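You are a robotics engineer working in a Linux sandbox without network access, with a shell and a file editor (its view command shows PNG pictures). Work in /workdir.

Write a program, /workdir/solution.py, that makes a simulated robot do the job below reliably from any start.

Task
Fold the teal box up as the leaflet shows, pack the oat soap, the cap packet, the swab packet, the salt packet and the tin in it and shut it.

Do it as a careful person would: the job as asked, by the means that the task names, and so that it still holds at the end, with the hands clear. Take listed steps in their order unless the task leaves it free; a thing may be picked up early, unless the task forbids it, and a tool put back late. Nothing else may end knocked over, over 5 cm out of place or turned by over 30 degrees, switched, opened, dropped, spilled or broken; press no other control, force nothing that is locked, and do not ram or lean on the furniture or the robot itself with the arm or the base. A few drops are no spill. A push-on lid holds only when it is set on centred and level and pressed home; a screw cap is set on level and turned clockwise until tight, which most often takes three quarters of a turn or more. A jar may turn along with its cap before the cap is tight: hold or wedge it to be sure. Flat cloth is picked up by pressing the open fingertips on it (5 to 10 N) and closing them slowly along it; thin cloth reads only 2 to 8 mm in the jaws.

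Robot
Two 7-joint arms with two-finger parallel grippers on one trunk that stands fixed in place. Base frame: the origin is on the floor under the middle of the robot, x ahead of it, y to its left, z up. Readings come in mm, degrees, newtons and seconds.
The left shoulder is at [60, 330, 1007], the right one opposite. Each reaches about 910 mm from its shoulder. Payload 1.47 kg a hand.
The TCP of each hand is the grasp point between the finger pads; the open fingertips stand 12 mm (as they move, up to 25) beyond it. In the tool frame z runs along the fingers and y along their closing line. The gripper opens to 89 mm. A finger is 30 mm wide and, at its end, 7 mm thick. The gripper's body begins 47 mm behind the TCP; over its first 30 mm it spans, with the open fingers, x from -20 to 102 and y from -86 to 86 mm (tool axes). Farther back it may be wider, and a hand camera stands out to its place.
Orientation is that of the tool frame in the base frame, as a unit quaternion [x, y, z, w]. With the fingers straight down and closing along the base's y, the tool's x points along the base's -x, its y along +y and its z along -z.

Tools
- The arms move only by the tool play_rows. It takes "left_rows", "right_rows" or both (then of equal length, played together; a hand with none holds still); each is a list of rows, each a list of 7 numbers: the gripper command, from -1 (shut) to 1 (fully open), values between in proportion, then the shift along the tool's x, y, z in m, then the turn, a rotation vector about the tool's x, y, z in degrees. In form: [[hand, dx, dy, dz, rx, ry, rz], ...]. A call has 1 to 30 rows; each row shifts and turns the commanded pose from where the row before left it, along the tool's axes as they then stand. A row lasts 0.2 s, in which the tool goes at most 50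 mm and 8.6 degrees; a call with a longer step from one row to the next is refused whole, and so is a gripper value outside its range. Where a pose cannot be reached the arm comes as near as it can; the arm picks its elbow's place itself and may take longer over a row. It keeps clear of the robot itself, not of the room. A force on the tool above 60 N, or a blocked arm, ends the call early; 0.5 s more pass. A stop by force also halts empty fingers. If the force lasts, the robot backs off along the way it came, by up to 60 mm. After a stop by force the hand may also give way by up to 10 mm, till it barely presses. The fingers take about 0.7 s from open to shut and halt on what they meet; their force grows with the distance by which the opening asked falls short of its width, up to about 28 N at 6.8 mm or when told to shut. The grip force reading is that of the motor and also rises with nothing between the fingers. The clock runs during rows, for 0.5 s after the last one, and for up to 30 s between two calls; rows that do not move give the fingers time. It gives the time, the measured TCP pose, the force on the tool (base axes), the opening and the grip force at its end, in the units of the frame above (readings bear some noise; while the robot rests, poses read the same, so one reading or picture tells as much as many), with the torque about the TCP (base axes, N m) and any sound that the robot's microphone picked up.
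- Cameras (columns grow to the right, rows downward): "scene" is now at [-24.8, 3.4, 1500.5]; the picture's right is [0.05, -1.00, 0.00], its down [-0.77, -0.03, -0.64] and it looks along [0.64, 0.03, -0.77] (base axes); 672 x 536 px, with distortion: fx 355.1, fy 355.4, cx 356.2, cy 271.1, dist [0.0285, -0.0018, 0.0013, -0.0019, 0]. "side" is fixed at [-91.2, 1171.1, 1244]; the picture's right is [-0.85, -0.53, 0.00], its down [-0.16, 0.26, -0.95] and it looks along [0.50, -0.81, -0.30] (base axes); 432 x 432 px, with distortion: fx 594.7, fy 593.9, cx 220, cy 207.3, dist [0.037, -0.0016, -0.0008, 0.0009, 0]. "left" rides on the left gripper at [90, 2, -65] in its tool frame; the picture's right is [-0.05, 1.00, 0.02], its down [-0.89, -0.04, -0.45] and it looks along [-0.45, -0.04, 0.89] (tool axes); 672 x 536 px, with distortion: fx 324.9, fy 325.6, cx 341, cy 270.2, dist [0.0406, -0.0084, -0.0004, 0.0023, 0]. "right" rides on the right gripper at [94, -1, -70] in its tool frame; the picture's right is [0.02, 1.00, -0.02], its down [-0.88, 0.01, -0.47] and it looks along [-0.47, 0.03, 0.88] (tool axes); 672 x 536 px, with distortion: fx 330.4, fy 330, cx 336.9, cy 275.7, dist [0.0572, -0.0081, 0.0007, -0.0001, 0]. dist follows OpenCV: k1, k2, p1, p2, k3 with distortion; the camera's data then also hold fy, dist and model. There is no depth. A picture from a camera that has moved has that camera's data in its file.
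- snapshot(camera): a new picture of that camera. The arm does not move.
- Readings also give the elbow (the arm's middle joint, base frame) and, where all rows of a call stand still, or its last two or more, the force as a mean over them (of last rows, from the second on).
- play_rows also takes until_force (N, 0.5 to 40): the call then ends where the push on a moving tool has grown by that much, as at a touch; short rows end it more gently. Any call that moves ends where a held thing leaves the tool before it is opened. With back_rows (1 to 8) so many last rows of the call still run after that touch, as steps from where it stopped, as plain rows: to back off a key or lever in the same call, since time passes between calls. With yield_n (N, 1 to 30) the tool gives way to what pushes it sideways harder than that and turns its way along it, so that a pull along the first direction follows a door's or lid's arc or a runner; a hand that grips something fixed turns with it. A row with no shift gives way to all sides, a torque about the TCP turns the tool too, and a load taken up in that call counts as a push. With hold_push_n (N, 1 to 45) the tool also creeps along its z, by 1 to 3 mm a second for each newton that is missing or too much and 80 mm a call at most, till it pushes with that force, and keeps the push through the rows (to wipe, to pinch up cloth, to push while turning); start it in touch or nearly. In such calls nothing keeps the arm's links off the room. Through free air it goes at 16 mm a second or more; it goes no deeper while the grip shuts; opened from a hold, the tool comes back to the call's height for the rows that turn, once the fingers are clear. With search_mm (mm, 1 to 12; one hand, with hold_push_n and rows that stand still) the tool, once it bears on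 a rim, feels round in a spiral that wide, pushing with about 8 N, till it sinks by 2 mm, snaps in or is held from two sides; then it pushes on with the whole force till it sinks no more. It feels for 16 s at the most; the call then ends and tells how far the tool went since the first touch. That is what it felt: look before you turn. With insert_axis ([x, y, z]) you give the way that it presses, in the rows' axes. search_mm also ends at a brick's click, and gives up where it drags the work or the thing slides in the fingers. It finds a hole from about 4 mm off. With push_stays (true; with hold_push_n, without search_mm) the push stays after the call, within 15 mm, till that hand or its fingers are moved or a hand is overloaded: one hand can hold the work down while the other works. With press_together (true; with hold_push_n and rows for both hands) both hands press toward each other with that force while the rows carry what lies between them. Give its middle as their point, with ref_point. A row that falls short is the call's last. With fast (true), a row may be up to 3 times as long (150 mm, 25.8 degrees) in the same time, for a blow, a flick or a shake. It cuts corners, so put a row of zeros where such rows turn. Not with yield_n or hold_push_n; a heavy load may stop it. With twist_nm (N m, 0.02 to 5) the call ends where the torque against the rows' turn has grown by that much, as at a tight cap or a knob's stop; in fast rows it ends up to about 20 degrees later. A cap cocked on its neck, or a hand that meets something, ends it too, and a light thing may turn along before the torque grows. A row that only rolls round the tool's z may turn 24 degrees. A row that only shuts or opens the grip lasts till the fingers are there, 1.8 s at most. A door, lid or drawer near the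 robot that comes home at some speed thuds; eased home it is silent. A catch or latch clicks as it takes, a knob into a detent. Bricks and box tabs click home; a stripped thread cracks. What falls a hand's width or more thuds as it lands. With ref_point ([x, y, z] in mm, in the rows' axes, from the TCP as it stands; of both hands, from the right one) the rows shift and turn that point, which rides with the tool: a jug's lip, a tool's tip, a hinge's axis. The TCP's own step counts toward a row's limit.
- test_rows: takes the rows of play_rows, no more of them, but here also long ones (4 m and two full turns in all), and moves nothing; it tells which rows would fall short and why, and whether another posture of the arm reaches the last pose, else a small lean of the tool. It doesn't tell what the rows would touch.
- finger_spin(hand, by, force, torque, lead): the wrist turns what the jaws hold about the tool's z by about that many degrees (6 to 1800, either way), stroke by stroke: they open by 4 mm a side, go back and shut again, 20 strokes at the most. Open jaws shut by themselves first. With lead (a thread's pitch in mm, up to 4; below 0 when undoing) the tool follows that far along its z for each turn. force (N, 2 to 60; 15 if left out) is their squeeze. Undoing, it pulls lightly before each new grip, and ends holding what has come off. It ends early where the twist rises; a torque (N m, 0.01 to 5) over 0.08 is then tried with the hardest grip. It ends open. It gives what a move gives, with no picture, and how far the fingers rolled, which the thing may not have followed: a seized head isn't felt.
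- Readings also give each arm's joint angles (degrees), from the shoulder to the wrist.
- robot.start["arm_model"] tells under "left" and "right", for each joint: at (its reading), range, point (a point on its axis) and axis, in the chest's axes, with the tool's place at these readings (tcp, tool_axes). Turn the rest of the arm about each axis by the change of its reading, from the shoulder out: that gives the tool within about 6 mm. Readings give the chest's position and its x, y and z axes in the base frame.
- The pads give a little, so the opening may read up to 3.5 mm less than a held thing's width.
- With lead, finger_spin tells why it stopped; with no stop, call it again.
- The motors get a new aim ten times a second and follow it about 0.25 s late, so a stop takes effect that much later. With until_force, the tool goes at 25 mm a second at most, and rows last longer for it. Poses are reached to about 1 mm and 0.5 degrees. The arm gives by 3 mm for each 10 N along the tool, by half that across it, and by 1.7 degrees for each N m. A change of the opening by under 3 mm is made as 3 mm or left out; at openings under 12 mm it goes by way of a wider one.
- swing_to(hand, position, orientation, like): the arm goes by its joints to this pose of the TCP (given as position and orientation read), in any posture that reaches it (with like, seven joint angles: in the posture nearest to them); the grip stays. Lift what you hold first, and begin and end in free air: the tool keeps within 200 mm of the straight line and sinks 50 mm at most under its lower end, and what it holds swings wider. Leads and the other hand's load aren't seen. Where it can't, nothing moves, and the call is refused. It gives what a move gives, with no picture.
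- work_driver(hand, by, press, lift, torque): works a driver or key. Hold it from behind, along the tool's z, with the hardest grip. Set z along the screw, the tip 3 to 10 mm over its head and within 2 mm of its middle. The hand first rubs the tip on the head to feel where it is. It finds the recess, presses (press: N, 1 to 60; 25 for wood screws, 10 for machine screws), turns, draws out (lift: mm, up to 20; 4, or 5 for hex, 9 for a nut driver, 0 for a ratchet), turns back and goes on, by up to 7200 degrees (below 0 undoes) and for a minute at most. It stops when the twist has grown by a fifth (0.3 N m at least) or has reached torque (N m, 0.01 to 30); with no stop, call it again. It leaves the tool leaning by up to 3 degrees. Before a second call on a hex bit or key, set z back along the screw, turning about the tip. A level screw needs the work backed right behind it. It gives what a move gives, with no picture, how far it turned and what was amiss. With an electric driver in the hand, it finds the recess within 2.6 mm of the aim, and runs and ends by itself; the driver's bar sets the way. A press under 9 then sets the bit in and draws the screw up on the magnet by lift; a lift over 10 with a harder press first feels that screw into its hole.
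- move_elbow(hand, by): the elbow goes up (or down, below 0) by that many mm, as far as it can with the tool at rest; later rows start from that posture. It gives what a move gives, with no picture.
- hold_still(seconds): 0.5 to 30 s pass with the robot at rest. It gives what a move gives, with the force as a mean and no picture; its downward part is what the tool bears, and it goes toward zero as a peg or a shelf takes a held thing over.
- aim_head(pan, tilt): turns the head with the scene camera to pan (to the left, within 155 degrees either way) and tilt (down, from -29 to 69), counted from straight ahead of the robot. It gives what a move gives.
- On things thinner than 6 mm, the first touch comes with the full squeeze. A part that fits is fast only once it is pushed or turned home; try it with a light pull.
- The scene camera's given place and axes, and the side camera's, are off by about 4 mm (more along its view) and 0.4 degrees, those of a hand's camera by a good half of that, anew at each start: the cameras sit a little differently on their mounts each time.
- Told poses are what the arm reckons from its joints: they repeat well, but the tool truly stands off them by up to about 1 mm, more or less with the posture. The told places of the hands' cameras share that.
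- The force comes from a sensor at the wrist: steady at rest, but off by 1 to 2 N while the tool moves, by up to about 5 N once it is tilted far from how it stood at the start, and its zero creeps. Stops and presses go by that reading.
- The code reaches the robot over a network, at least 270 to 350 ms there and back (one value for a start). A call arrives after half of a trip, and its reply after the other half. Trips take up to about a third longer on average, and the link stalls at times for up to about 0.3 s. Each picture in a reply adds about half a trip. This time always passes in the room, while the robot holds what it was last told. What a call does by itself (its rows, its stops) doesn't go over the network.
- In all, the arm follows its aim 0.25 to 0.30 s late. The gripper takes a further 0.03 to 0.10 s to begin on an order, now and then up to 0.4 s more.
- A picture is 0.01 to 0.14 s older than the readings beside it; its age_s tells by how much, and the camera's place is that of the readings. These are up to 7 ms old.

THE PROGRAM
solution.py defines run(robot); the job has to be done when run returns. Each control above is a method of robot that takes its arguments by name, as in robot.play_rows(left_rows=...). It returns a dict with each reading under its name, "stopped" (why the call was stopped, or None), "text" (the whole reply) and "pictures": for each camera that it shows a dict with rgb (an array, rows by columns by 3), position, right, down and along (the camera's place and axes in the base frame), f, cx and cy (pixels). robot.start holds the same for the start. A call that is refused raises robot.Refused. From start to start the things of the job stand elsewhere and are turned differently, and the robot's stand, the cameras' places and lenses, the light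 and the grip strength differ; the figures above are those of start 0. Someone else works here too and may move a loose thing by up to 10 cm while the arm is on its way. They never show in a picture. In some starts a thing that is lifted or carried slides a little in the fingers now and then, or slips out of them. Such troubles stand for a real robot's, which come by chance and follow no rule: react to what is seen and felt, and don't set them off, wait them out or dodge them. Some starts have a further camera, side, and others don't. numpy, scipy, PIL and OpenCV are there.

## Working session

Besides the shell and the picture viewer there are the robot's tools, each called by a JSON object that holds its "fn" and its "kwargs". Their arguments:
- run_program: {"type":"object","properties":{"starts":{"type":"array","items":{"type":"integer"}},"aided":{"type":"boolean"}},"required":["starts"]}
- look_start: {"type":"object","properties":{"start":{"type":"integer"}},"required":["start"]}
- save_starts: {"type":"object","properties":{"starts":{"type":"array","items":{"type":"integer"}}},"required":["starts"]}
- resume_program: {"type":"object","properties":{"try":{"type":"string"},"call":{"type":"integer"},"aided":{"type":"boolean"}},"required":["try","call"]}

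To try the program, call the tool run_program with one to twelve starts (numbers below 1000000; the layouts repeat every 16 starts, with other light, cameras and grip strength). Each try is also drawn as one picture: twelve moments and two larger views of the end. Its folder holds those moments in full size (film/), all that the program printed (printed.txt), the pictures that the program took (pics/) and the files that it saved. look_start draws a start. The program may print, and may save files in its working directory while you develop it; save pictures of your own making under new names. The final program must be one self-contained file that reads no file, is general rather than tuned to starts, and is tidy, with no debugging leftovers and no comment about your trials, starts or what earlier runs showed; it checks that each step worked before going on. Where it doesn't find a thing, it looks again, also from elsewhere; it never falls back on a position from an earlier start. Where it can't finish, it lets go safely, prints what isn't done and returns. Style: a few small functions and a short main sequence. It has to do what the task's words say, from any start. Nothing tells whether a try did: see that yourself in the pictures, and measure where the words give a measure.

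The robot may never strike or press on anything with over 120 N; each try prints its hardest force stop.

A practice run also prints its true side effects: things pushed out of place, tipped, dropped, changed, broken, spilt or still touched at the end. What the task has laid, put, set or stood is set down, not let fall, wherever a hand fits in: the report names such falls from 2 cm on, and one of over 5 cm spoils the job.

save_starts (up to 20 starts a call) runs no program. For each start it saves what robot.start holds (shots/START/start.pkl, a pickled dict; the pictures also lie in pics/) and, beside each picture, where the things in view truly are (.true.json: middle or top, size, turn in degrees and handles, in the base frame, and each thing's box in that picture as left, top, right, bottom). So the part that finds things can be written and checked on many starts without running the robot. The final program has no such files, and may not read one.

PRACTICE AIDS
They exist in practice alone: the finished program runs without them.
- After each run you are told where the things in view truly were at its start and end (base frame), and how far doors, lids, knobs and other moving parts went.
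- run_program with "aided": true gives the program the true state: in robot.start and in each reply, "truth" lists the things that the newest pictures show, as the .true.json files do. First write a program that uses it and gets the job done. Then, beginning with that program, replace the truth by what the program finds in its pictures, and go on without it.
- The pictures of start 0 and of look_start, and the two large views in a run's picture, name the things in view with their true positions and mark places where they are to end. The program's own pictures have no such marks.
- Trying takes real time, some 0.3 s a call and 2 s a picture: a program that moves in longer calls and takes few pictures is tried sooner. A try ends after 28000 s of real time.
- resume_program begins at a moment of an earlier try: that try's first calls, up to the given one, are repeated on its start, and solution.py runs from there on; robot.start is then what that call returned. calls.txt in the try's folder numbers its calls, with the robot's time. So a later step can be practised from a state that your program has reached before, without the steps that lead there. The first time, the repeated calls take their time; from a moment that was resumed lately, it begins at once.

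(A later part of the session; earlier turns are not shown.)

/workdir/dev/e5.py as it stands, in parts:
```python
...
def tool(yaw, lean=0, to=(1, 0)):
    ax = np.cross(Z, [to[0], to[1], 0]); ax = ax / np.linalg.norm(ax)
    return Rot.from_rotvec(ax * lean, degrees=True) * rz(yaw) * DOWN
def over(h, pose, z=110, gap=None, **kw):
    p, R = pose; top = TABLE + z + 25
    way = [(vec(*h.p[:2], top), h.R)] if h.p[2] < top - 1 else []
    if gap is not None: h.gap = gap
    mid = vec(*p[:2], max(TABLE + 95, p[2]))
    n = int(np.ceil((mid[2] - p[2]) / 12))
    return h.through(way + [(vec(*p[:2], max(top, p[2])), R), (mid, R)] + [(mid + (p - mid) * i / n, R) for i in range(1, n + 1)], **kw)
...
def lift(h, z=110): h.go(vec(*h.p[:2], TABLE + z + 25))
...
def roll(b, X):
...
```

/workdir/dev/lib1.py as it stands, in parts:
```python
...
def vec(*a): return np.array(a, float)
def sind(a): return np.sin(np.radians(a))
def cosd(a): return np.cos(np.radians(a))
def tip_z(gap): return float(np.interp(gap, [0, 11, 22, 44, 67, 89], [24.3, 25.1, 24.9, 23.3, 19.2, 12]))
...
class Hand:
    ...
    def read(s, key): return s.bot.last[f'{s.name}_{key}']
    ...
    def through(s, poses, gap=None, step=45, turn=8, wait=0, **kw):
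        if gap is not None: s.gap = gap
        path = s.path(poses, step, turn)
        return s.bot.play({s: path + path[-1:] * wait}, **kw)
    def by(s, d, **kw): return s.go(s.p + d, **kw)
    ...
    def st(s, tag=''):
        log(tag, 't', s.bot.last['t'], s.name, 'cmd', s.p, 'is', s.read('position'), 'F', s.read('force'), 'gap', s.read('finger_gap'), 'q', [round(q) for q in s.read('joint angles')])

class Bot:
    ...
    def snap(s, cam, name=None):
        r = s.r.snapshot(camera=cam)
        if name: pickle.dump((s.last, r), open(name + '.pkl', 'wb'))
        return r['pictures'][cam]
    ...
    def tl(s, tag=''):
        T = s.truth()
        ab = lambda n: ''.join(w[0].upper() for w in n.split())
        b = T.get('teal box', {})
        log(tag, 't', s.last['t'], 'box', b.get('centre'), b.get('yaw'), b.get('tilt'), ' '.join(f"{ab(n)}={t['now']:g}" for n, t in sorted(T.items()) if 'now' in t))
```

```bash
cd /workdir; cat dev/lib1.py; cat dev/e5.py; cat dev/last.sh; cat dev/mont.py; ls runs
```

```text
import pickle
import numpy as np
import cv2
from scipy.spatial.transform import Rotation as Rot

np.set_printoptions(suppress=True, precision=1, linewidth=200)
DOWN = Rot.from_quat([0, 1, 0, 0])
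def rz(a): return Rot.from_euler('z', a, degrees=True)
def ry(a): return Rot.from_euler('y', a, degrees=True)
def rx(a): return Rot.from_euler('x', a, degrees=True)
def vec(*a): return np.array(a, float)
def sind(a): return np.sin(np.radians(a))
def cosd(a): return np.cos(np.radians(a))
def tip_z(gap): return float(np.interp(gap, [0, 11, 22, 44, 67, 89], [24.3, 25.1, 24.9, 23.3, 19.2, 12]))
LOG = open('log.txt', 'w')
def log(*a): print(*a, file=LOG, flush=True)

class Hand:
    def __init__(s, bot, name):
        s.bot, s.name = bot, name
        s.sync(); s.gap = s.read('finger_gap')
    def read(s, key): return s.bot.last[f'{s.name}_{key}']
    def measured(s): return np.array(s.read('position'), float), Rot.from_quat(s.read('orientation'))
    def force(s): return np.array(s.read('force'), float)
    def sync(s): s.p, s.R = s.measured()
    def split(s, R):
        z = R.apply([0, 0, 1.])
        ax = np.cross([0, 0, -1.], z); n = np.linalg.norm(ax)
        lean = ax / n * np.degrees(np.arctan2(n, -z[2])) if n > 1e-9 else np.zeros(3)
        x = (Rot.from_rotvec(lean, degrees=True).inv() * R).apply([-1., 0, 0])
        return lean, np.degrees(np.arctan2(x[1], x[0]))
    def yaw_now(s):
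        sg = 1 if s.name == 'left' else -1
        p, R = s.measured()
        d = p - R.apply([0, 0, 247]) - s.read('elbow')
        return sg * s.read('joint angles')[6] + 180 + np.degrees(np.arctan2(d[1], d[0]))
    def path(s, poses, step=45, turn=8):
        near = lambda a, b: b + (a - b + 180) % 360 - 180
        out, p0 = [], s.p
        l0, y0 = s.split(s.R); y0 = near(y0, s.yaw_now())
        for p1, R1 in poses:
            p1 = np.asarray(p1, float)
            l1, y1 = (l0, y0) if R1 is None else s.split(R1)
            y1 = near(y1, y0)
            if abs(y1 - y0) > 40:
                d = p1 - R1.apply([0, 0, 247]) - [60, 330 if s.name == 'left' else -330, 0]
                y1 = near(y1, 180 + np.degrees(np.arctan2(d[1], d[0])))
            n = int(max(1, np.ceil(np.linalg.norm(p1 - p0) / step), np.ceil(np.hypot(np.linalg.norm(l1 - l0), y1 - y0) / turn)))
            while True:
                seg = [(p0 + (p1 - p0) * f, Rot.from_rotvec(l0 + (l1 - l0) * f, degrees=True) * rz(y0 + (y1 - y0) * f) * DOWN) for f in np.arange(n + 1) / n]
                if max((a[1].inv() * b[1]).magnitude() for a, b in zip(seg, seg[1:])) < np.radians(8.5): break
                n += 1
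            out += seg[1:]
            p0, l0, y0 = p1, l1, y1
        return out
    def home(s, p, yaw=180):
        sg = 1 if s.name == 'left' else -1
        az = np.degrees(np.arctan2(p[1] - sg * 330, p[0] - 60))
        s.swing(p, rz(yaw) * DOWN, [float(x) for x in (-sg * az, 0, 0, 115, 0, 65, sg * (yaw - az - 180))])
    def go(s, p, R=None, gap=None, step=45, turn=8, wait=0, **kw):
        return s.through([(p, R)], gap, step, turn, wait, **kw)
    def through(s, poses, gap=None, step=45, turn=8, wait=0, **kw):
        if gap is not None: s.gap = gap
        path = s.path(poses, step, turn)
        return s.bot.play({s: path + path[-1:] * wait}, **kw)
    def by(s, d, **kw): return s.go(s.p + d, **kw)
    def swing(s, p, R, like):
        s.bot.last = s.bot.r.swing_to(hand=s.name, position=[float(x) for x in p], orientation=[float(x) for x in R.as_quat()], like=like)
        s.bot.last = s.bot.r.hold_still(seconds=.5)
        s.sync()
    def st(s, tag=''):
        log(tag, 't', s.bot.last['t'], s.name, 'cmd', s.p, 'is', s.read('position'), 'F', s.read('force'), 'gap', s.read('finger_gap'), 'q', [round(q) for q in s.read('joint angles')])

class Bot:
    def __init__(s, robot):
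        s.r = robot; s.last = robot.start
        if 'left_position' not in s.last: s.last = robot.hold_still(seconds=.5)
        s.L, s.R = Hand(s, 'left'), Hand(s, 'right')
        s.k = 0
    def play(s, paths, **kw):
        n = max(len(p) for p in paths.values())
        for i in range(0, n, 30):
            args = {}
            for h, path in paths.items():
                rows = []
                for k in range(i, min(n, i + 30)):
                    p, R = path[min(k, len(path) - 1)]
                    rows.append([float(x) for x in (np.clip(h.gap / 44.4 - 1, -1, 1), *(h.R.inv().apply(p - h.p) / 1000), *(h.R.inv() * R).as_rotvec(degrees=True))])
                    h.p, h.R = p, R
                args[h.name + '_rows'] = rows
            s.last = s.r.play_rows(**args, **kw)
            extra = [l for l in s.last['text'].split('\n') if not l.startswith(('t:', 'left_', 'right_', 'chest', 'head pan')) and 'joints allow' not in l]
            if extra: log('   !!', ' '.join(extra)[:300])
            short = any(np.linalg.norm(h.p - h.measured()[0]) > 15 for h in paths)
            if s.last['stopped'] or short:
                for h in paths: h.sync()
                return False
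        return True
    def snap(s, cam, name=None):
        r = s.r.snapshot(camera=cam)
        if name: pickle.dump((s.last, r), open(name + '.pkl', 'wb'))
        return r['pictures'][cam]
    def truth(s):
        return {t['name'].replace('teal box ', ''): t for t in s.last.get('truth', [])}
    def tl(s, tag=''):
        T = s.truth()
        ab = lambda n: ''.join(w[0].upper() for w in n.split())
        b = T.get('teal box', {})
        log(tag, 't', s.last['t'], 'box', b.get('centre'), b.get('yaw'), b.get('tilt'), ' '.join(f"{ab(n)}={t['now']:g}" for n, t in sorted(T.items()) if 'now' in t))
Z = vec(0, 0, 1)
class Box:
    def __init__(s, b): s.b = b; s.update()
    def update(s):
        T = s.b.truth(); t = T['inside']
        piv = {'back wall': (0, 86), 'front wall': (0, -88.3), 'left side': (-83.4, -1), 'right side': (83.4, -1)}
        yaw = t['yaw']
        s.c = vec(*t['top']); s.c[2] = TABLE + .8; s.yaw = yaw; s.B = rz(yaw)
    def P(s, *p): return s.c + s.B.apply(np.ravel(p))
    def pose(s, p, R, at=(0, 0, 24.3)):
        return s.P(p) - (s.B * R).apply(at), s.B * R
def tool(yaw, lean=0, to=(1, 0)):
    ax = np.cross(Z, [to[0], to[1], 0]); ax = ax / np.linalg.norm(ax)
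    return Rot.from_rotvec(ax * lean, degrees=True) * rz(yaw) * DOWN
def over(h, pose, z=110, gap=None, **kw):
    p, R = pose; top = TABLE + z + 25
    way = [(vec(*h.p[:2], top), h.R)] if h.p[2] < top - 1 else []
    if gap is not None: h.gap = gap
    mid = vec(*p[:2], max(TABLE + 95, p[2]))
    n = int(np.ceil((mid[2] - p[2]) / 12))
    return h.through(way + [(vec(*p[:2], max(top, p[2])), R), (mid, R)] + [(mid + (p - mid) * i / n, R) for i in range(1, n + 1)], **kw)
def pin(h, X, x, y, R, gap=0, push=5):
    at = (0, 0, tip_z(gap))
    over(h, X.pose((x, y, 14), R, at), gap=gap)
    h.by([0, 0, -25], step=3, until_force=3); h.by([0, 0, -push], wait=1); h.st('pin')
def lift(h, z=110): h.go(vec(*h.p[:2], TABLE + z + 25))
def arc(X, hinge, out, length, R, side, gap, reach=18, floor=None):
    hinge = vec(*hinge, 0); out = vec(*out, 0); up = -R.apply(Z)
    th = np.degrees(np.arctan2(up @ out, up[2]))
    def pose(a, off=0):
        d = out * cosd(a) + Z * sind(a)
        k = hinge + length * d - reach * (up if a < 90 - th else d) + (1 + off) * (out * sind(max(a, 90 - th)) - Z * cosd(max(a, 90 - th)))
        if floor is not None: k[2] = max(k[2], floor)
        return X.pose(k, R, (15 * side, 0, tip_z(gap)))
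    return pose
def sweep(h, pose, a0, a1, da=7, **kw):
    return h.through([pose(a) for a in np.linspace(a0, a1, 2 + int(abs(a1 - a0) / da))], **kw)

def start(b, X):
    L, R = b.L, b.R
    L.home([450, 250, 980], 180); R.home([400, -250, 980], 180)
    pin(L, X, 0, 60, tool(180), 70, 4); b.tl()
    L.go(L.p + [-17, 0, 0], rz(2) * L.R, step=3, wait=2); L.st('drag'); b.tl()
    lift(L); X.update()
def sides(b, X):
    L, R = b.L, b.R
    over(L, X.pose((-100, 150, 110), tool(180)))
    pin(R, X, 104, -30, tool(180, 15, (0, -1)), 0, 5); b.tl()
    hook = arc(X, (83.4, 50), (-1, 0), 220, tool(180, 40, (-1, 0)), 1, 30)
    p, Rr = hook(-3)
    over(L, (p + X.B.apply([-25, 0, 0]), Rr), gap=30); L.go(p); L.st()
    sweep(L, hook, -3, 62, 3, wait=2); L.st(); b.tl('rolled'); b.snap('scene'); b.snap('side')
    sweep(L, hook, 62, -3, 3, wait=2); L.by(X.B.apply([-25, 0, 0])); b.tl('down')
    lift(R); b.tl('free'); X.update()
    over(R, X.pose((150, -30, 110), tool(180)), gap=30)
    pin(L, X, -35, 55, tool(270, 15, (0, 1)), 0, 6)
    far = arc(X, (83.4, -25), (1, 0), 53, tool(180, 10, (1, 0)), -1, 30, reach=16, floor=8)
    over(R, far(25, 6), gap=30); R.st()
    sweep(R, far, 35, 60, wait=2); R.st(); b.tl()
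    sweep(R, far, 60, 143, wait=2); R.st(); b.tl(); b.snap('scene'); b.snap('side')
    sweep(R, far, 143, 60); lift(R); b.tl(); X.update()
    hook = arc(X, (-83.4, 30), (-1, 0), 53, tool(180, 35, (-1, 0)), 1, 30, reach=17)
    p, Rr = hook(-10)
    over(L, (p + X.B.apply([-25, 0, 0]), Rr), gap=30)
    pin(R, X, 30, -55, tool(90, 15, (0, -1)), 0, 6)
    sweep(L, hook, -10, 143, wait=2); L.st(); b.tl(); b.snap('scene'); b.snap('side')
    sweep(L, hook, 143, 60); lift(L); b.tl(); X.update()
def ear(b, X, h, sx, sy):
    hinge = vec(sx * 90, -85.8 if sy < 0 else 83.6, 24)
    Rt = tool(90 if sy < 0 else 270)
    def pose(a):
        d = vec(-sx * sind(a), sy * cosd(a), 0); n = vec(sx * cosd(a), sy * sind(a), 0)
        corner = vec(11 * np.clip(n[0] * 4, -1, 1), 14 * np.clip(n[1] * 4, -1, 1), 0)
        return X.pose(hinge + 36 * d + corner, Rt)
    p, Rr = pose(0); over(h, (p + X.B.apply([sx * 32, 0, 0]), Rr), gap=0)
    sweep(h, pose, 0, 172, 12, step=12); b.tl()
    sweep(h, pose, 172, 70, 15); lift(h); b.tl('ear')

def ears2(b, X):
    L, R = b.L, b.R
    for sx in (-1, 1): ear(b, X, R, sx, -1)
    for sx in (1, -1):
        over(R, X.pose((sx * 135, -55, 24), tool(90)))
        R.through([X.pose((sx * 95, -55, 24), tool(90))], step=10); b.tl()
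        R.through([X.pose((sx * 125, -55, 24), tool(90))], step=10); lift(R); b.tl('raised')
def out(b, X):
    L, R = b.L, b.R
    L.go(L.p + [-66, 70, 0], rz(7) * L.R, step=8, wait=2); L.st('drag'); b.tl(); X.update(); b.snap('scene')
def precrease(b, X, h, x, hy, sy, r, a1):
    Rt = tool(180, 40, (-1, 0)); up = -Rt.apply(Z)
    pose = lambda a: X.pose(vec(x, hy + sy * r * cosd(a), r * sind(a)) - 15 * up, Rt, (15, 6.5 * sy, tip_z(0)))
    p, Rr = pose(-np.degrees(10 / r))
    over(h, (p + X.B.apply([-25, 0, 0]), Rr), gap=0); h.go(p, step=10); h.st()
    sweep(h, pose, 0, a1, 600 / r, wait=1); h.st(); b.tl('pre'); b.snap('side')
    sweep(h, pose, a1, 10, 600 / r); h.by(X.B.apply([-30, 0, 0])); b.tl('rest')
def front(b, X):
    L, R = b.L, b.R
    precrease(b, X, R, -80, -88.3, -1, 72, 55)
def roll(b, X):
    L, R = b.L, b.R
    gap = 40; Rt = tool(180)
    lead = (0, -gap / 2 - 6.5, tip_z(gap)); inner = (0, -gap / 2, tip_z(gap))
    pose = lambda a: X.pose((0, -88.3 - 109 * cosd(a) - 6, 109 * sind(a) - 20), Rt, lead)
    over(R, X.pose((0, -210, 18), Rt, lead), gap=gap)
    sweep(R, pose, 24, 60, 5, wait=1); R.st(); b.tl()
    sweep(R, pose, 60, 90, 5, wait=1); R.st(); b.tl(); b.snap('scene'); b.snap('right')
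    pose = lambda a: X.pose((0, -86.5 + 34 * sind(a), 57 + 34 * cosd(a)), Rt, lead)
    sweep(R, pose, 0, 45, 10, wait=1); R.st(); b.tl()
    sweep(R, pose, 45, 90, 10, wait=1); R.st(); b.tl(); b.snap('right')
    for y, z in ((-57, 50), (-57, 40), (-58, 30), (-60, 22)):
        R.through([X.pose((0, y, z), Rt, inner)], step=5, wait=1); R.st(); b.tl()
    b.snap('right')
    R.through([X.pose((0, -84, 18), Rt, (0, 0, 25))], gap=22, step=2, wait=2); R.st(); b.tl()
    R.through([X.pose((0, -85.5, 18), Rt, (0, 0, 25))], gap=0, step=5, wait=4); R.st(); b.tl(); b.snap('right')
    R.by([0, 0, 0], gap=30, wait=3); b.tl('open'); lift(R); b.tl(); b.snap('right'); b.snap('scene')
TABLE = 746.2
def run(robot):
    b = Bot(robot); X = Box(b)
    b.L.p = b.L.p - [0, 0, 6]
    for f in (out, front, roll):
        f(b, X); log('=== done', f.__name__, b.last['t'])
#!/bin/bash
cd /workdir/runs; for d in $(ls -d * | sort -n | tail -${1:-1}); do echo "== $d"; grep -v "changed by as much" $d/log.txt | cut -c1-330; done; date
import sys, glob, os, cv2, numpy as np
# mont.py [run|-] cols scale  names...
runs = sorted(glob.glob('/workdir/runs/*'))
d = runs[-1] if sys.argv[1] == '-' else [r for r in runs if os.path.basename(r).startswith(sys.argv[1])][0]
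cols, sc = int(sys.argv[2]), float(sys.argv[3])
fs = [f for f in sorted(glob.glob(d + '/pics/*.png')) if not os.path.basename(f).startswith('000')]
if len(sys.argv) > 4: fs = eval('[fs[i] for i in np.r_[%s]]' % sys.argv[4])
ims = []
for f in fs:
    im = cv2.imread(f)
    if 'scene' in f: im = im[130:450, 140:540]
    if 'side' in f: im = im[90:330, 110:410]
    im = cv2.resize(im, (int(672 * sc), int(536 * sc)), interpolation=cv2.INTER_CUBIC)
    cv2.putText(im, os.path.basename(f)[:-4], (5, 15), 0, .5, (0, 0, 255), 1); ims.append(im)
ims += [ims[0] * 0] * (-len(ims) % cols)
cv2.imwrite('/workdir/tmp/a.png', np.vstack([np.hstack(ims[i:i + cols]) for i in range(0, len(ims), cols)]))
print(len(fs))
002_start0
003_start0
004_start0
005_start0
006_start12
007_start12
008_start12
009_start12
```

{"fn": "resume_program", "kwargs": {"try": "009_start12", "call": 75, "aided": true}}

```text
start 12: the program ran to its end; ended at 233 s after 28 calls; force stops 0; side effects: guest box is still touched; guest box inner is still touched; picture: runs/010_start12/film.png
truly, at the start (base frame, mm): teal box middle [436.0, -2.0, 747.0], turned 2.0 degrees; oat soap middle [665.0, -271.0, 756.0], turned 60.0 degrees; teal box inside top [436.0, -1.0, 748.0], turned 2.0 degrees; cap packet middle [547.0, 392.0, 755.0], turned 48.0 degrees; swab packet middle [532.0, -316.0, 755.0], turned 29.0 degrees; salt packet middle [751.0, -38.0, 755.0], turned 144.0 degrees; tin middle [474.0, 375.0, 755.0], turned 161.0 degrees; teal box inner wall middle [440.0, -175.0, 747.0], turned to -0.0 degrees (shut 90.0, open 0.0); teal box right front ear middle [549.0, -113.0, 747.0], turned to -0.0 degrees (shut 90.0, open 0.0); teal box wall top middle [440.0, -146.0, 747.0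], turned to -0.0 degrees (shut 90.0, open 0.0); teal box front wall middle [439.0, -116.0, 747.0], turned to -0.0 degrees (shut 90.0, open 0.0); teal box lid middle [430.0, 222.0, 747.0], turned to 0.0 degrees (shut 90.0, open 0.0); teal box back wall middle [433.0, 112.0, 747.0], turned to -0.0 degrees (shut 90.0, open 0.0); teal box left lid wing middle [328.0, 224.0, 747.0], turned to 0.0 degrees (shut 90.0, open 0.0); teal box right lid wing middle [531.0, 229.0, 747.0], turned to 0.0 degrees (shut 90.0, open 0.0); teal box right side middle [546.0, 1.0, 747.0], turned to -0.0 degrees (shut 90.0, open 0.0)
truly, at the end (base frame, mm): teal box middle [378.0, 59.0, 747.0], turned 4.0 degrees; oat soap middle [665.0, -271.0, 756.0], turned 60.0 degrees; teal box inside top [378.0, 61.0, 748.0], turned 4.0 degrees; cap packet middle [547.0, 392.0, 755.0], turned 48.0 degrees; swab packet middle [532.0, -316.0, 755.0], turned 29.0 degrees; salt packet middle [751.0, -38.0, 755.0], turned 144.0 degrees; tin middle [472.0, 402.0, 755.0], turned 151.0 degrees; teal box inner wall middle [384.0, -11.0, 831.0], turned to 1.7 degrees (shut 90.0, open 0.0); teal box back wall middle [370.0, 173.0, 748.0], turned to 2.7 degrees (shut 90.0, open 0.0); teal box left back ear middle [299.0, 139.0, 785.0], turned to 89.5 degrees (shut 90.0, open 0.0); teal box wall top middle [384.0, -18.0, 802.0], turned to 2.0 degrees (shut 90.0, open 0.0); teal box right back ear middle [445.0, 150.0, 785.0], turned to 88.9 degrees (shut 90.0, open 0.0); teal box front wall middle [385.0, -23.0, 773.0], turned to 99.7 degrees (shut 90.0, open 0.0); teal box left side middle [281.0, 52.0, 770.0], turned to 57.7 degrees (shut 90.0, open 0.0); teal box left front ear middle [310.0, -22.0, 784.0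], turned to 107.5 degrees (shut 90.0, open 0.0); teal box right front ear middle [458.0, -11.0, 784.0], turned to 107.7 degrees (shut 90.0, open 0.0)
truly, parts that move: teal box inner wall turns from 90 (shut) to 0 (open) degrees: -0 at the start, -0 to 10.9 on the way, 1.7 at the end; teal box right front ear turns from 90 (shut) to 0 (open) degrees: -0 at the start, -1 to 163.1 on the way, 107.7 at the end; teal box wall top turns from 90 (shut) to 0 (open) degrees: -0 at the start, -0 to 12 on the way, 2 at the end; teal box front wall turns from 90 (shut) to 0 (open) degrees: -0 at the start, -0 to 141.5 on the way, 99.7 at the end; teal box lid turns from 90 (shut) to 0 (open) degrees: 0 at the start, -2.5 to 0 on the way, -2.5 at the end; teal box back wall turns from 90 (shut) to 0 (open) degrees: -0 at the start, -0 to 3.2 on the way, 2.7 at the end; teal box left lid wing turns from 90 (shut) to 0 (open) degrees: 0 at the start, 0 to 0 on the way, 0 at the end; teal box right lid wing turns from 90 (shut) to 0 (open) degrees: 0 at the start, 0 to 0 on the way, 0 at the end
```

View /workdir/start0/pics/000_scene.png

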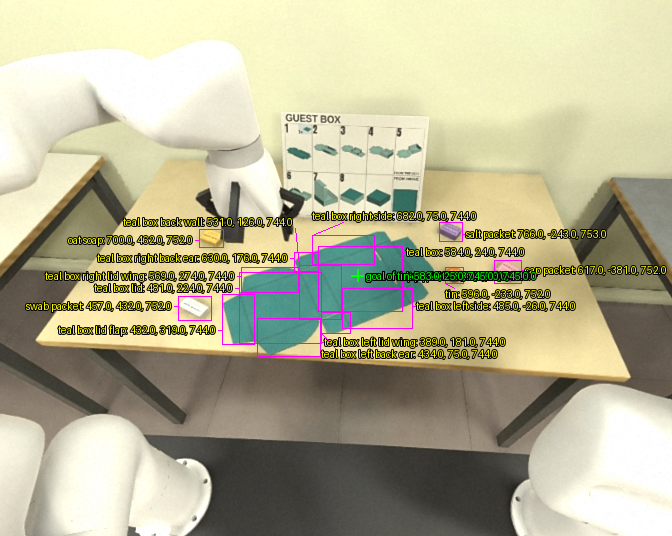

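```bash
cd /workdir; dev/last.sh; python3 dev/mont.py - 3 0.75
```

```text
== 010_start12
drag t 187.6 left cmd [362.8 120.1 768.3] is [365.8, 118.2, 774.2] F [3.5, -3.3, 11.2] gap 0.0 q [-21, 4, 54, 156, 22, 15, 109]
 t 187.6 box [379.0, 57.0, 747.0] 3.0 0 BW=2 FW=0 LBE=89.5 LFE=85.3 LS=76.3 L=-2.5 RBE=88.9 RS=76.8 WT=0
=== done out 187.6
 t 195.1 right cmd [ 290.4 -113.   734.5] is [291.1, -112.9, 734.8] F [0.3, 0.2, 0.0] gap 0.0 q [-1, 12, 55, 163, -114, 43, 159]
 t 197.7 right cmd [288.8 -83.  803.5] is [288.6, -82.7, 803.1] F [-0.5, -0.9, -0.9] gap 0.0 q [1, -17, 58, 164, -84, 18, 136]
pre t 197.7 box [379.0, 59.0, 749.0] 4.0 2 BW=3.2 FW=48.7 IW=1 LBE=89.5 LFE=85.3 LS=76.3 RBE=88.9 RS=76.8 WT=2.3
rest t 201.6 box [379.0, 59.0, 747.0] 4.0 0 BW=2.9 FW=21.8 IW=1 LBE=89.5 LFE=85.3 LS=76.3 RBE=88.9 RS=76.8 WT=1.3
=== done front 201.6
 t 208.5 right cmd [ 388.2 -117.1  845. ] is [388.2, -116.1, 845.3] F [-0.1, -0.6, -0.2] gap 39.6 q [59, -4, -26, 143, -3, 41, 32]
 t 208.5 box [379.0, 59.0, 747.0] 4.0 0 BW=2.8 FW=53.9 IW=7 LBE=89.5 LFE=85.3 LS=76.3 RBE=88.9 RS=76.8 WT=7.6
 t 211.2 right cmd [385.3 -62.6 859.6] is [384.9, -62.3, 858.9] F [0.0, -0.7, -0.4] gap 39.6 q [62, 0, -22, 136, 0, 44, 37]
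 t 211.2 box [379.0, 59.0, 747.0] 4.0 0 BW=2.8 FW=85.3 IW=5.8 LBE=89.5 LFE=88.3 LS=75.9 RBE=88.9 RFE=88.3 WT=6.3
 t 214.4 right cmd [383.7 -30.8 851.6] is [383.9, -30.2, 851.8] F [0.2, -0.7, 1.5] gap 40.0 q [63, 5, -20, 132, 2, 43, 38]
 t 214.4 box [379.0, 59.0, 747.0] 4.0 0 BW=2.8 FW=100.9 IW=10.9 LBE=89.5 LFE=122.8 LS=72.1 RBE=88.9 RFE=123.1 WT=12
 t 216.8 right cmd [383.1 -20.9 827.6] is [383.6, -20.3, 828.3] F [0.2, -0.5, 2.6] gap 40.0 q [69, 9, -25, 132, 6, 40, 36]
 t 216.8 box [379.0, 59.0, 747.0] 4.0 0 BW=2.8 FW=118.7 IW=7.2 LBE=89.5 LFE=147.5 LS=65.9 RBE=88.9 RFE=148.6 WT=9.5
 t 218.7 right cmd [383.  -18.9 820.6] is [383.5, -18.3, 822.0] F [0.3, -0.7, 2.6] gap 40.0 q [68, 10, -25, 132, 7, 39, 36]
 t 218.7 box [379.0, 59.0, 747.0] 4.0 0 BW=2.8 FW=124.6 IW=4.5 LBE=89.5 LFE=154.2 LS=62.7 RBE=88.9 RFE=154.5 WT=7
 t 220.2 right cmd [383.  -18.9 810.6] is [384.1, -18.4, 812.1] F [0.7, -0.8, 3.2] gap 40.0 q [68, 12, -24, 132, 8, 37, 35]
 t 220.2 box [379.0, 59.0, 747.0] 4.0 0 BW=2.8 FW=131 IW=2.4 LBE=89.5 LFE=156.8 LS=58.6 RBE=88.9 RFE=156.9 WT=3.9
 t 221.9 right cmd [383.1 -19.9 800.6] is [383.1, -20.0, 801.5] F [0.3, -1.1, 3.1] gap 40.0 q [68, 13, -24, 133, 9, 36, 34]
 t 221.9 box [379.0, 59.0, 747.0] 4.0 0 BW=2.8 FW=137.9 IW=1.5 LBE=89.5 LFE=156.2 LS=47.1 RBE=88.9 RFE=156.2 WT=1.4
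 t 223.3 right cmd [383.2 -21.9 792.6] is [383.6, -21.3, 795.0] F [0.6, -0.8, 4.7] gap 40.4 q [67, 14, -23, 133, 10, 35, 34]
 t 223.3 box [379.0, 59.0, 747.0] 4.0 0 BW=2.8 FW=141.3 IW=1.5 LBE=89.5 LFE=157.7 LS=44.2 RBE=88.9 RFE=157.7 WT=1.4
 t 225.7 right cmd [383.4 -25.9 790. ] is [383.5, -25.5, 791.0] F [-0.4, -0.8, 2.7] gap 22.0 q [67, 14, -23, 134, 10, 34, 33]
 t 225.7 box [378.0, 59.0, 747.0] 4.0 0 BW=2.8 FW=137.4 IW=1.5 LBE=89.5 LFE=152.2 LS=42.3 RBE=88.9 RFE=152.3 WT=1.4
 t 227.6 right cmd [383.5 -27.4 790. ] is [383.5, -26.7, 790.1] F [0.0, -0.3, 0.0] gap 0.0 q [67, 14, -23, 134, 10, 34, 33]
 t 227.6 box [378.0, 59.0, 747.0] 4.0 0 BW=2.8 FW=121.5 IW=1.9 LBE=89.5 LFE=134 LS=49.3 RBE=88.9 RFE=134.1 WT=2.4
open t 230.1 box [378.0, 59.0, 747.0] 4.0 0 BW=2.8 FW=132.4 IW=1.4 LBE=89.5 LFE=152 LS=49.9 RBE=88.9 RFE=152.1 WT=1.3
 t 231.6 box [378.0, 59.0, 747.0] 4.0 0 BW=2.7 FW=99.7 IW=1.6 LBE=89.5 LFE=107.5 LS=57.7 RBE=88.9 RFE=107.7 WT=1.8
=== done roll 231.6
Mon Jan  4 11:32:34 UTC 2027
9
```

View /workdir/tmp/a.png

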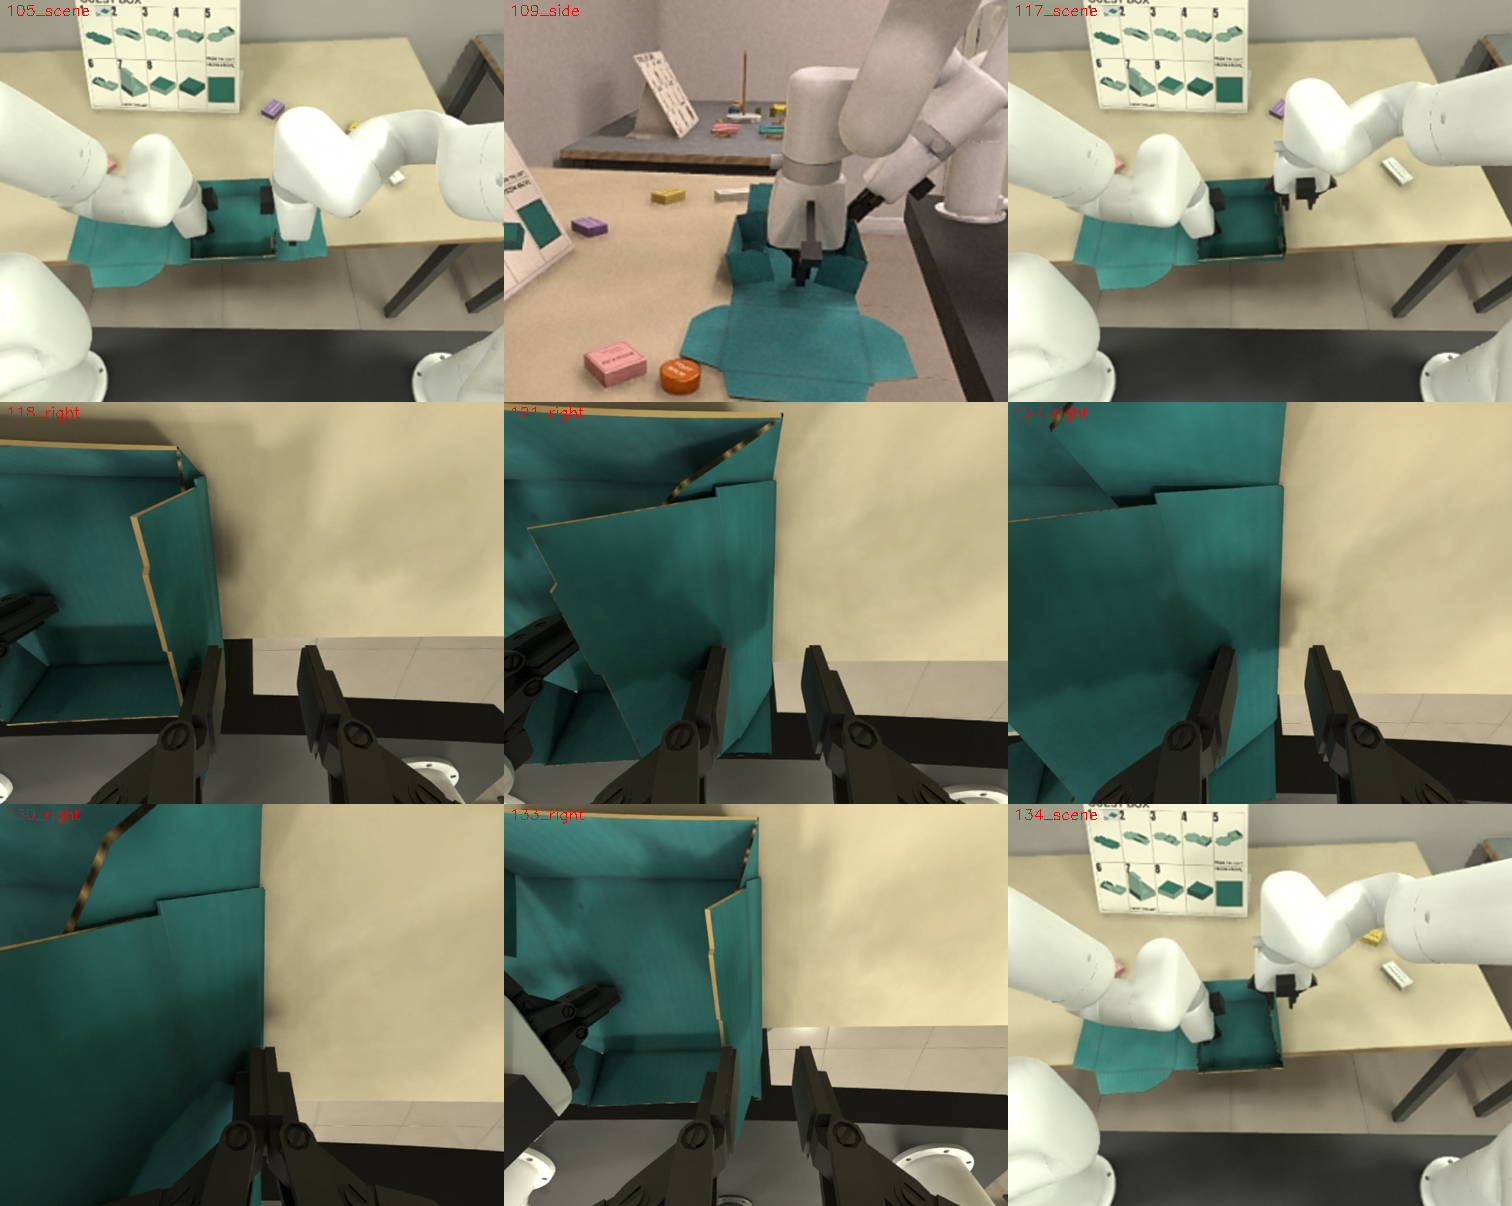

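```bash
cd /workdir; sed -n 70,92p runs/010_start12/calls.txt | cut -c1-150
python3 - <<'E'
import re
s=open('dev/e5.py').read()
i=s.index('def roll('); j=s.index('TABLE = 746.2')
s=s[:i]+'''def roll(b, X):
    L, R = b.L, b.R
    gap = 40; Rt = tool(180)
    lead = (0, -gap / 2 - 6.5, tip_z(gap)); inner = (0, -gap / 2, tip_z(gap))
    d = lambda a: vec(0, -cosd(a), sind(a))
    def pose(fw, fold):
        a = fw + fold
        top = vec(0, -88.3, 0) + 54 * d(fw) + 5 * d(fw + fold / 2)
        if a <= 90: return X.pose(top + 50 * d(a) - [0, 6, 16], Rt, lead)
        return X.pose(top + 34 * d(a) - [0, np.interp(a, [90, 125], [6, 1]), 0], Rt, lead)
    def seg(a, c, n):
        R.through([pose(*x) for x in np.linspace(a, c, n)], wait=1, step=12); R.st(str(c)); b.tl()
    p, Rr = pose(22, 0)
    over(R, (p + X.B.apply([0, -12, 0]), Rr), gap=gap)
    seg((22, 0), (24, 20), 4); seg((24, 20), (24, 60), 6); b.snap('right'); seg((24, 60), (30, 95), 6); b.snap('right')
    seg((30, 95), (60, 95), 6); seg((60, 95), (88, 100), 6); b.snap('right')
    for y, z in ((-57, 44), (-58, 33), (-60, 22)):
        R.through([X.pose((0, y, z), Rt, inner)], step=5, wait=1); R.st(); b.tl()
    b.snap('right')
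    R.through([X.pose((0, -84, 18), Rt, (0, 0, 25))], gap=22, step=2, wait=2); R.st(); b.tl()
    R.through([X.pose((0, -85.5, 18), Rt, (0, 0, 25))], gap=0, step=5, wait=4); R.st(); b.tl(); b.snap('right')
    R.by([0, 0, 0], gap=30, wait=3); b.tl('open'); lift(R); b.tl(); b.snap('right'); b.snap('scene')
'''+s[j:].replace('(out, front, roll)','(roll,)')
open('dev/e5.py','w').write(s)
E
cat dev/lib1.py dev/e5.py > solution.py
```

```text
70 174.9 s play_rows
71 176.2 s play_rows
72 179.2 s play_rows
73 181.0 s play_rows
74 182.5 s play_rows
75 183.7 s play_rows
76 187.6 s play_rows
77 187.9 s snapshot
78 193.6 s play_rows
79 195.1 s play_rows
80 197.7 s play_rows
81 198.1 s snapshot
82 200.5 s play_rows
83 201.6 s play_rows
84 205.6 s play_rows
85 208.5 s play_rows
86 211.2 s play_rows
87 211.5 s snapshot
88 212.0 s snapshot
89 214.4 s play_rows
90 216.8 s play_rows
91 217.1 s snapshot
92 218.7 s play_rows
```

{"fn": "resume_program", "kwargs": {"try": "010_start12", "call": 83, "aided": true}}

```text
start 12: the program ran to its end; ended at 232 s after 20 calls; force stops 0; side effects: guest box is still touched; picture: runs/011_start12/film.png
truly, at the start (base frame, mm): teal box middle [436.0, -2.0, 747.0], turned 2.0 degrees; oat soap middle [665.0, -271.0, 756.0], turned 60.0 degrees; teal box inside top [436.0, -1.0, 748.0], turned 2.0 degrees; cap packet middle [547.0, 392.0, 755.0], turned 48.0 degrees; swab packet middle [532.0, -316.0, 755.0], turned 29.0 degrees; salt packet middle [751.0, -38.0, 755.0], turned 144.0 degrees; tin middle [474.0, 375.0, 755.0], turned 161.0 degrees; teal box inner wall middle [440.0, -175.0, 747.0], turned to -0.0 degrees (shut 90.0, open 0.0); teal box right front ear middle [549.0, -113.0, 747.0], turned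 to -0.0 degrees (shut 90.0, open 0.0); teal box wall top middle [440.0, -146.0, 747.0], turned to -0.0 degrees (shut 90.0, open 0.0); teal box front wall middle [439.0, -116.0, 747.0], turned to -0.0 degrees (shut 90.0, open 0.0); teal box lid middle [430.0, 222.0, 747.0], turned to 0.0 degrees (shut 90.0, open 0.0); teal box back wall middle [433.0, 112.0, 747.0], turned to -0.0 degrees (shut 90.0, open 0.0); teal box left lid wing middle [328.0, 224.0, 747.0], turned to 0.0 degrees (shut 90.0, open 0.0); teal box right lid wing middle [531.0, 229.0, 747.0], turned to 0.0 degrees (shut 90.0, open 0.0); teal box right side middle [546.0, 1.0, 747.0], turned to -0.0 degrees (shut 90.0, open 0.0)
truly, at the end (base frame, mm): teal box middle [379.0, 60.0, 747.0], turned 4.0 degrees; oat soap middle [665.0, -271.0, 756.0], turned 60.0 degrees; teal box inside top [378.0, 61.0, 748.0], turned 4.0 degrees; cap packet middle [547.0, 392.0, 755.0], turned 48.0 degrees; swab packet middle [532.0, -316.0, 755.0], turned 29.0 degrees; salt packet middle [751.0, -38.0, 755.0], turned 144.0 degrees; tin middle [472.0, 402.0, 755.0], turned 151.0 degrees; teal box inner wall middle [386.0, -37.0, 831.0], turned to 3.9 degrees (shut 90.0, open 0.0); teal box back wall middle [370.0, 173.0, 748.0], turned to 2.7 degrees (shut 90.0, open 0.0); teal box left back ear middle [300.0, 139.0, 784.0], turned to 89.5 degrees (shut 90.0, open 0.0); teal box wall top middle [386.0, -37.0, 802.0], turned to 6.5 degrees (shut 90.0, open 0.0); teal box right back ear middle [443.0, 150.0, 784.0], turned to 88.9 degrees (shut 90.0, open 0.0); teal box front wall middle [386.0, -32.0, 773.0], turned to 79.8 degrees (shut 90.0, open 0.0); teal box left side middle [282.0, 52.0, 770.0], turned to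 60.0 degrees (shut 90.0, open 0.0); teal box right front ear middle [456.0, -19.0, 784.0], turned to 91.0 degrees (shut 90.0, open 0.0); teal box left front ear middle [314.0, -30.0, 785.0], turned to 90.7 degrees (shut 90.0, open 0.0)
truly, parts that move: teal box inner wall turns from 90 (shut) to 0 (open) degrees: -0 at the start, -0 to 15.2 on the way, 3.9 at the end; teal box right front ear turns from 90 (shut) to 0 (open) degrees: -0 at the start, -0 to 158.2 on the way, 91 at the end; teal box wall top turns from 90 (shut) to 0 (open) degrees: -0 at the start, -0 to 18.4 on the way, 6.5 at the end; teal box front wall turns from 90 (shut) to 0 (open) degrees: -0 at the start, -0 to 142.6 on the way, 79.8 at the end; teal box lid turns from 90 (shut) to 0 (open) degrees: 0 at the start, -2.5 to 0 on the way, -2.5 at the end; teal box back wall turns from 90 (shut) to 0 (open) degrees: -0 at the start, -0 to 3.2 on the way, 2.7 at the end; teal box left lid wing turns from 90 (shut) to 0 (open) degrees: 0 at the start, 0 to 0 on the way, 0 at the end; teal box right lid wing turns from 90 (shut) to 0 (open) degrees: 0 at the start, 0 to 0 on the way, 0 at the end
```

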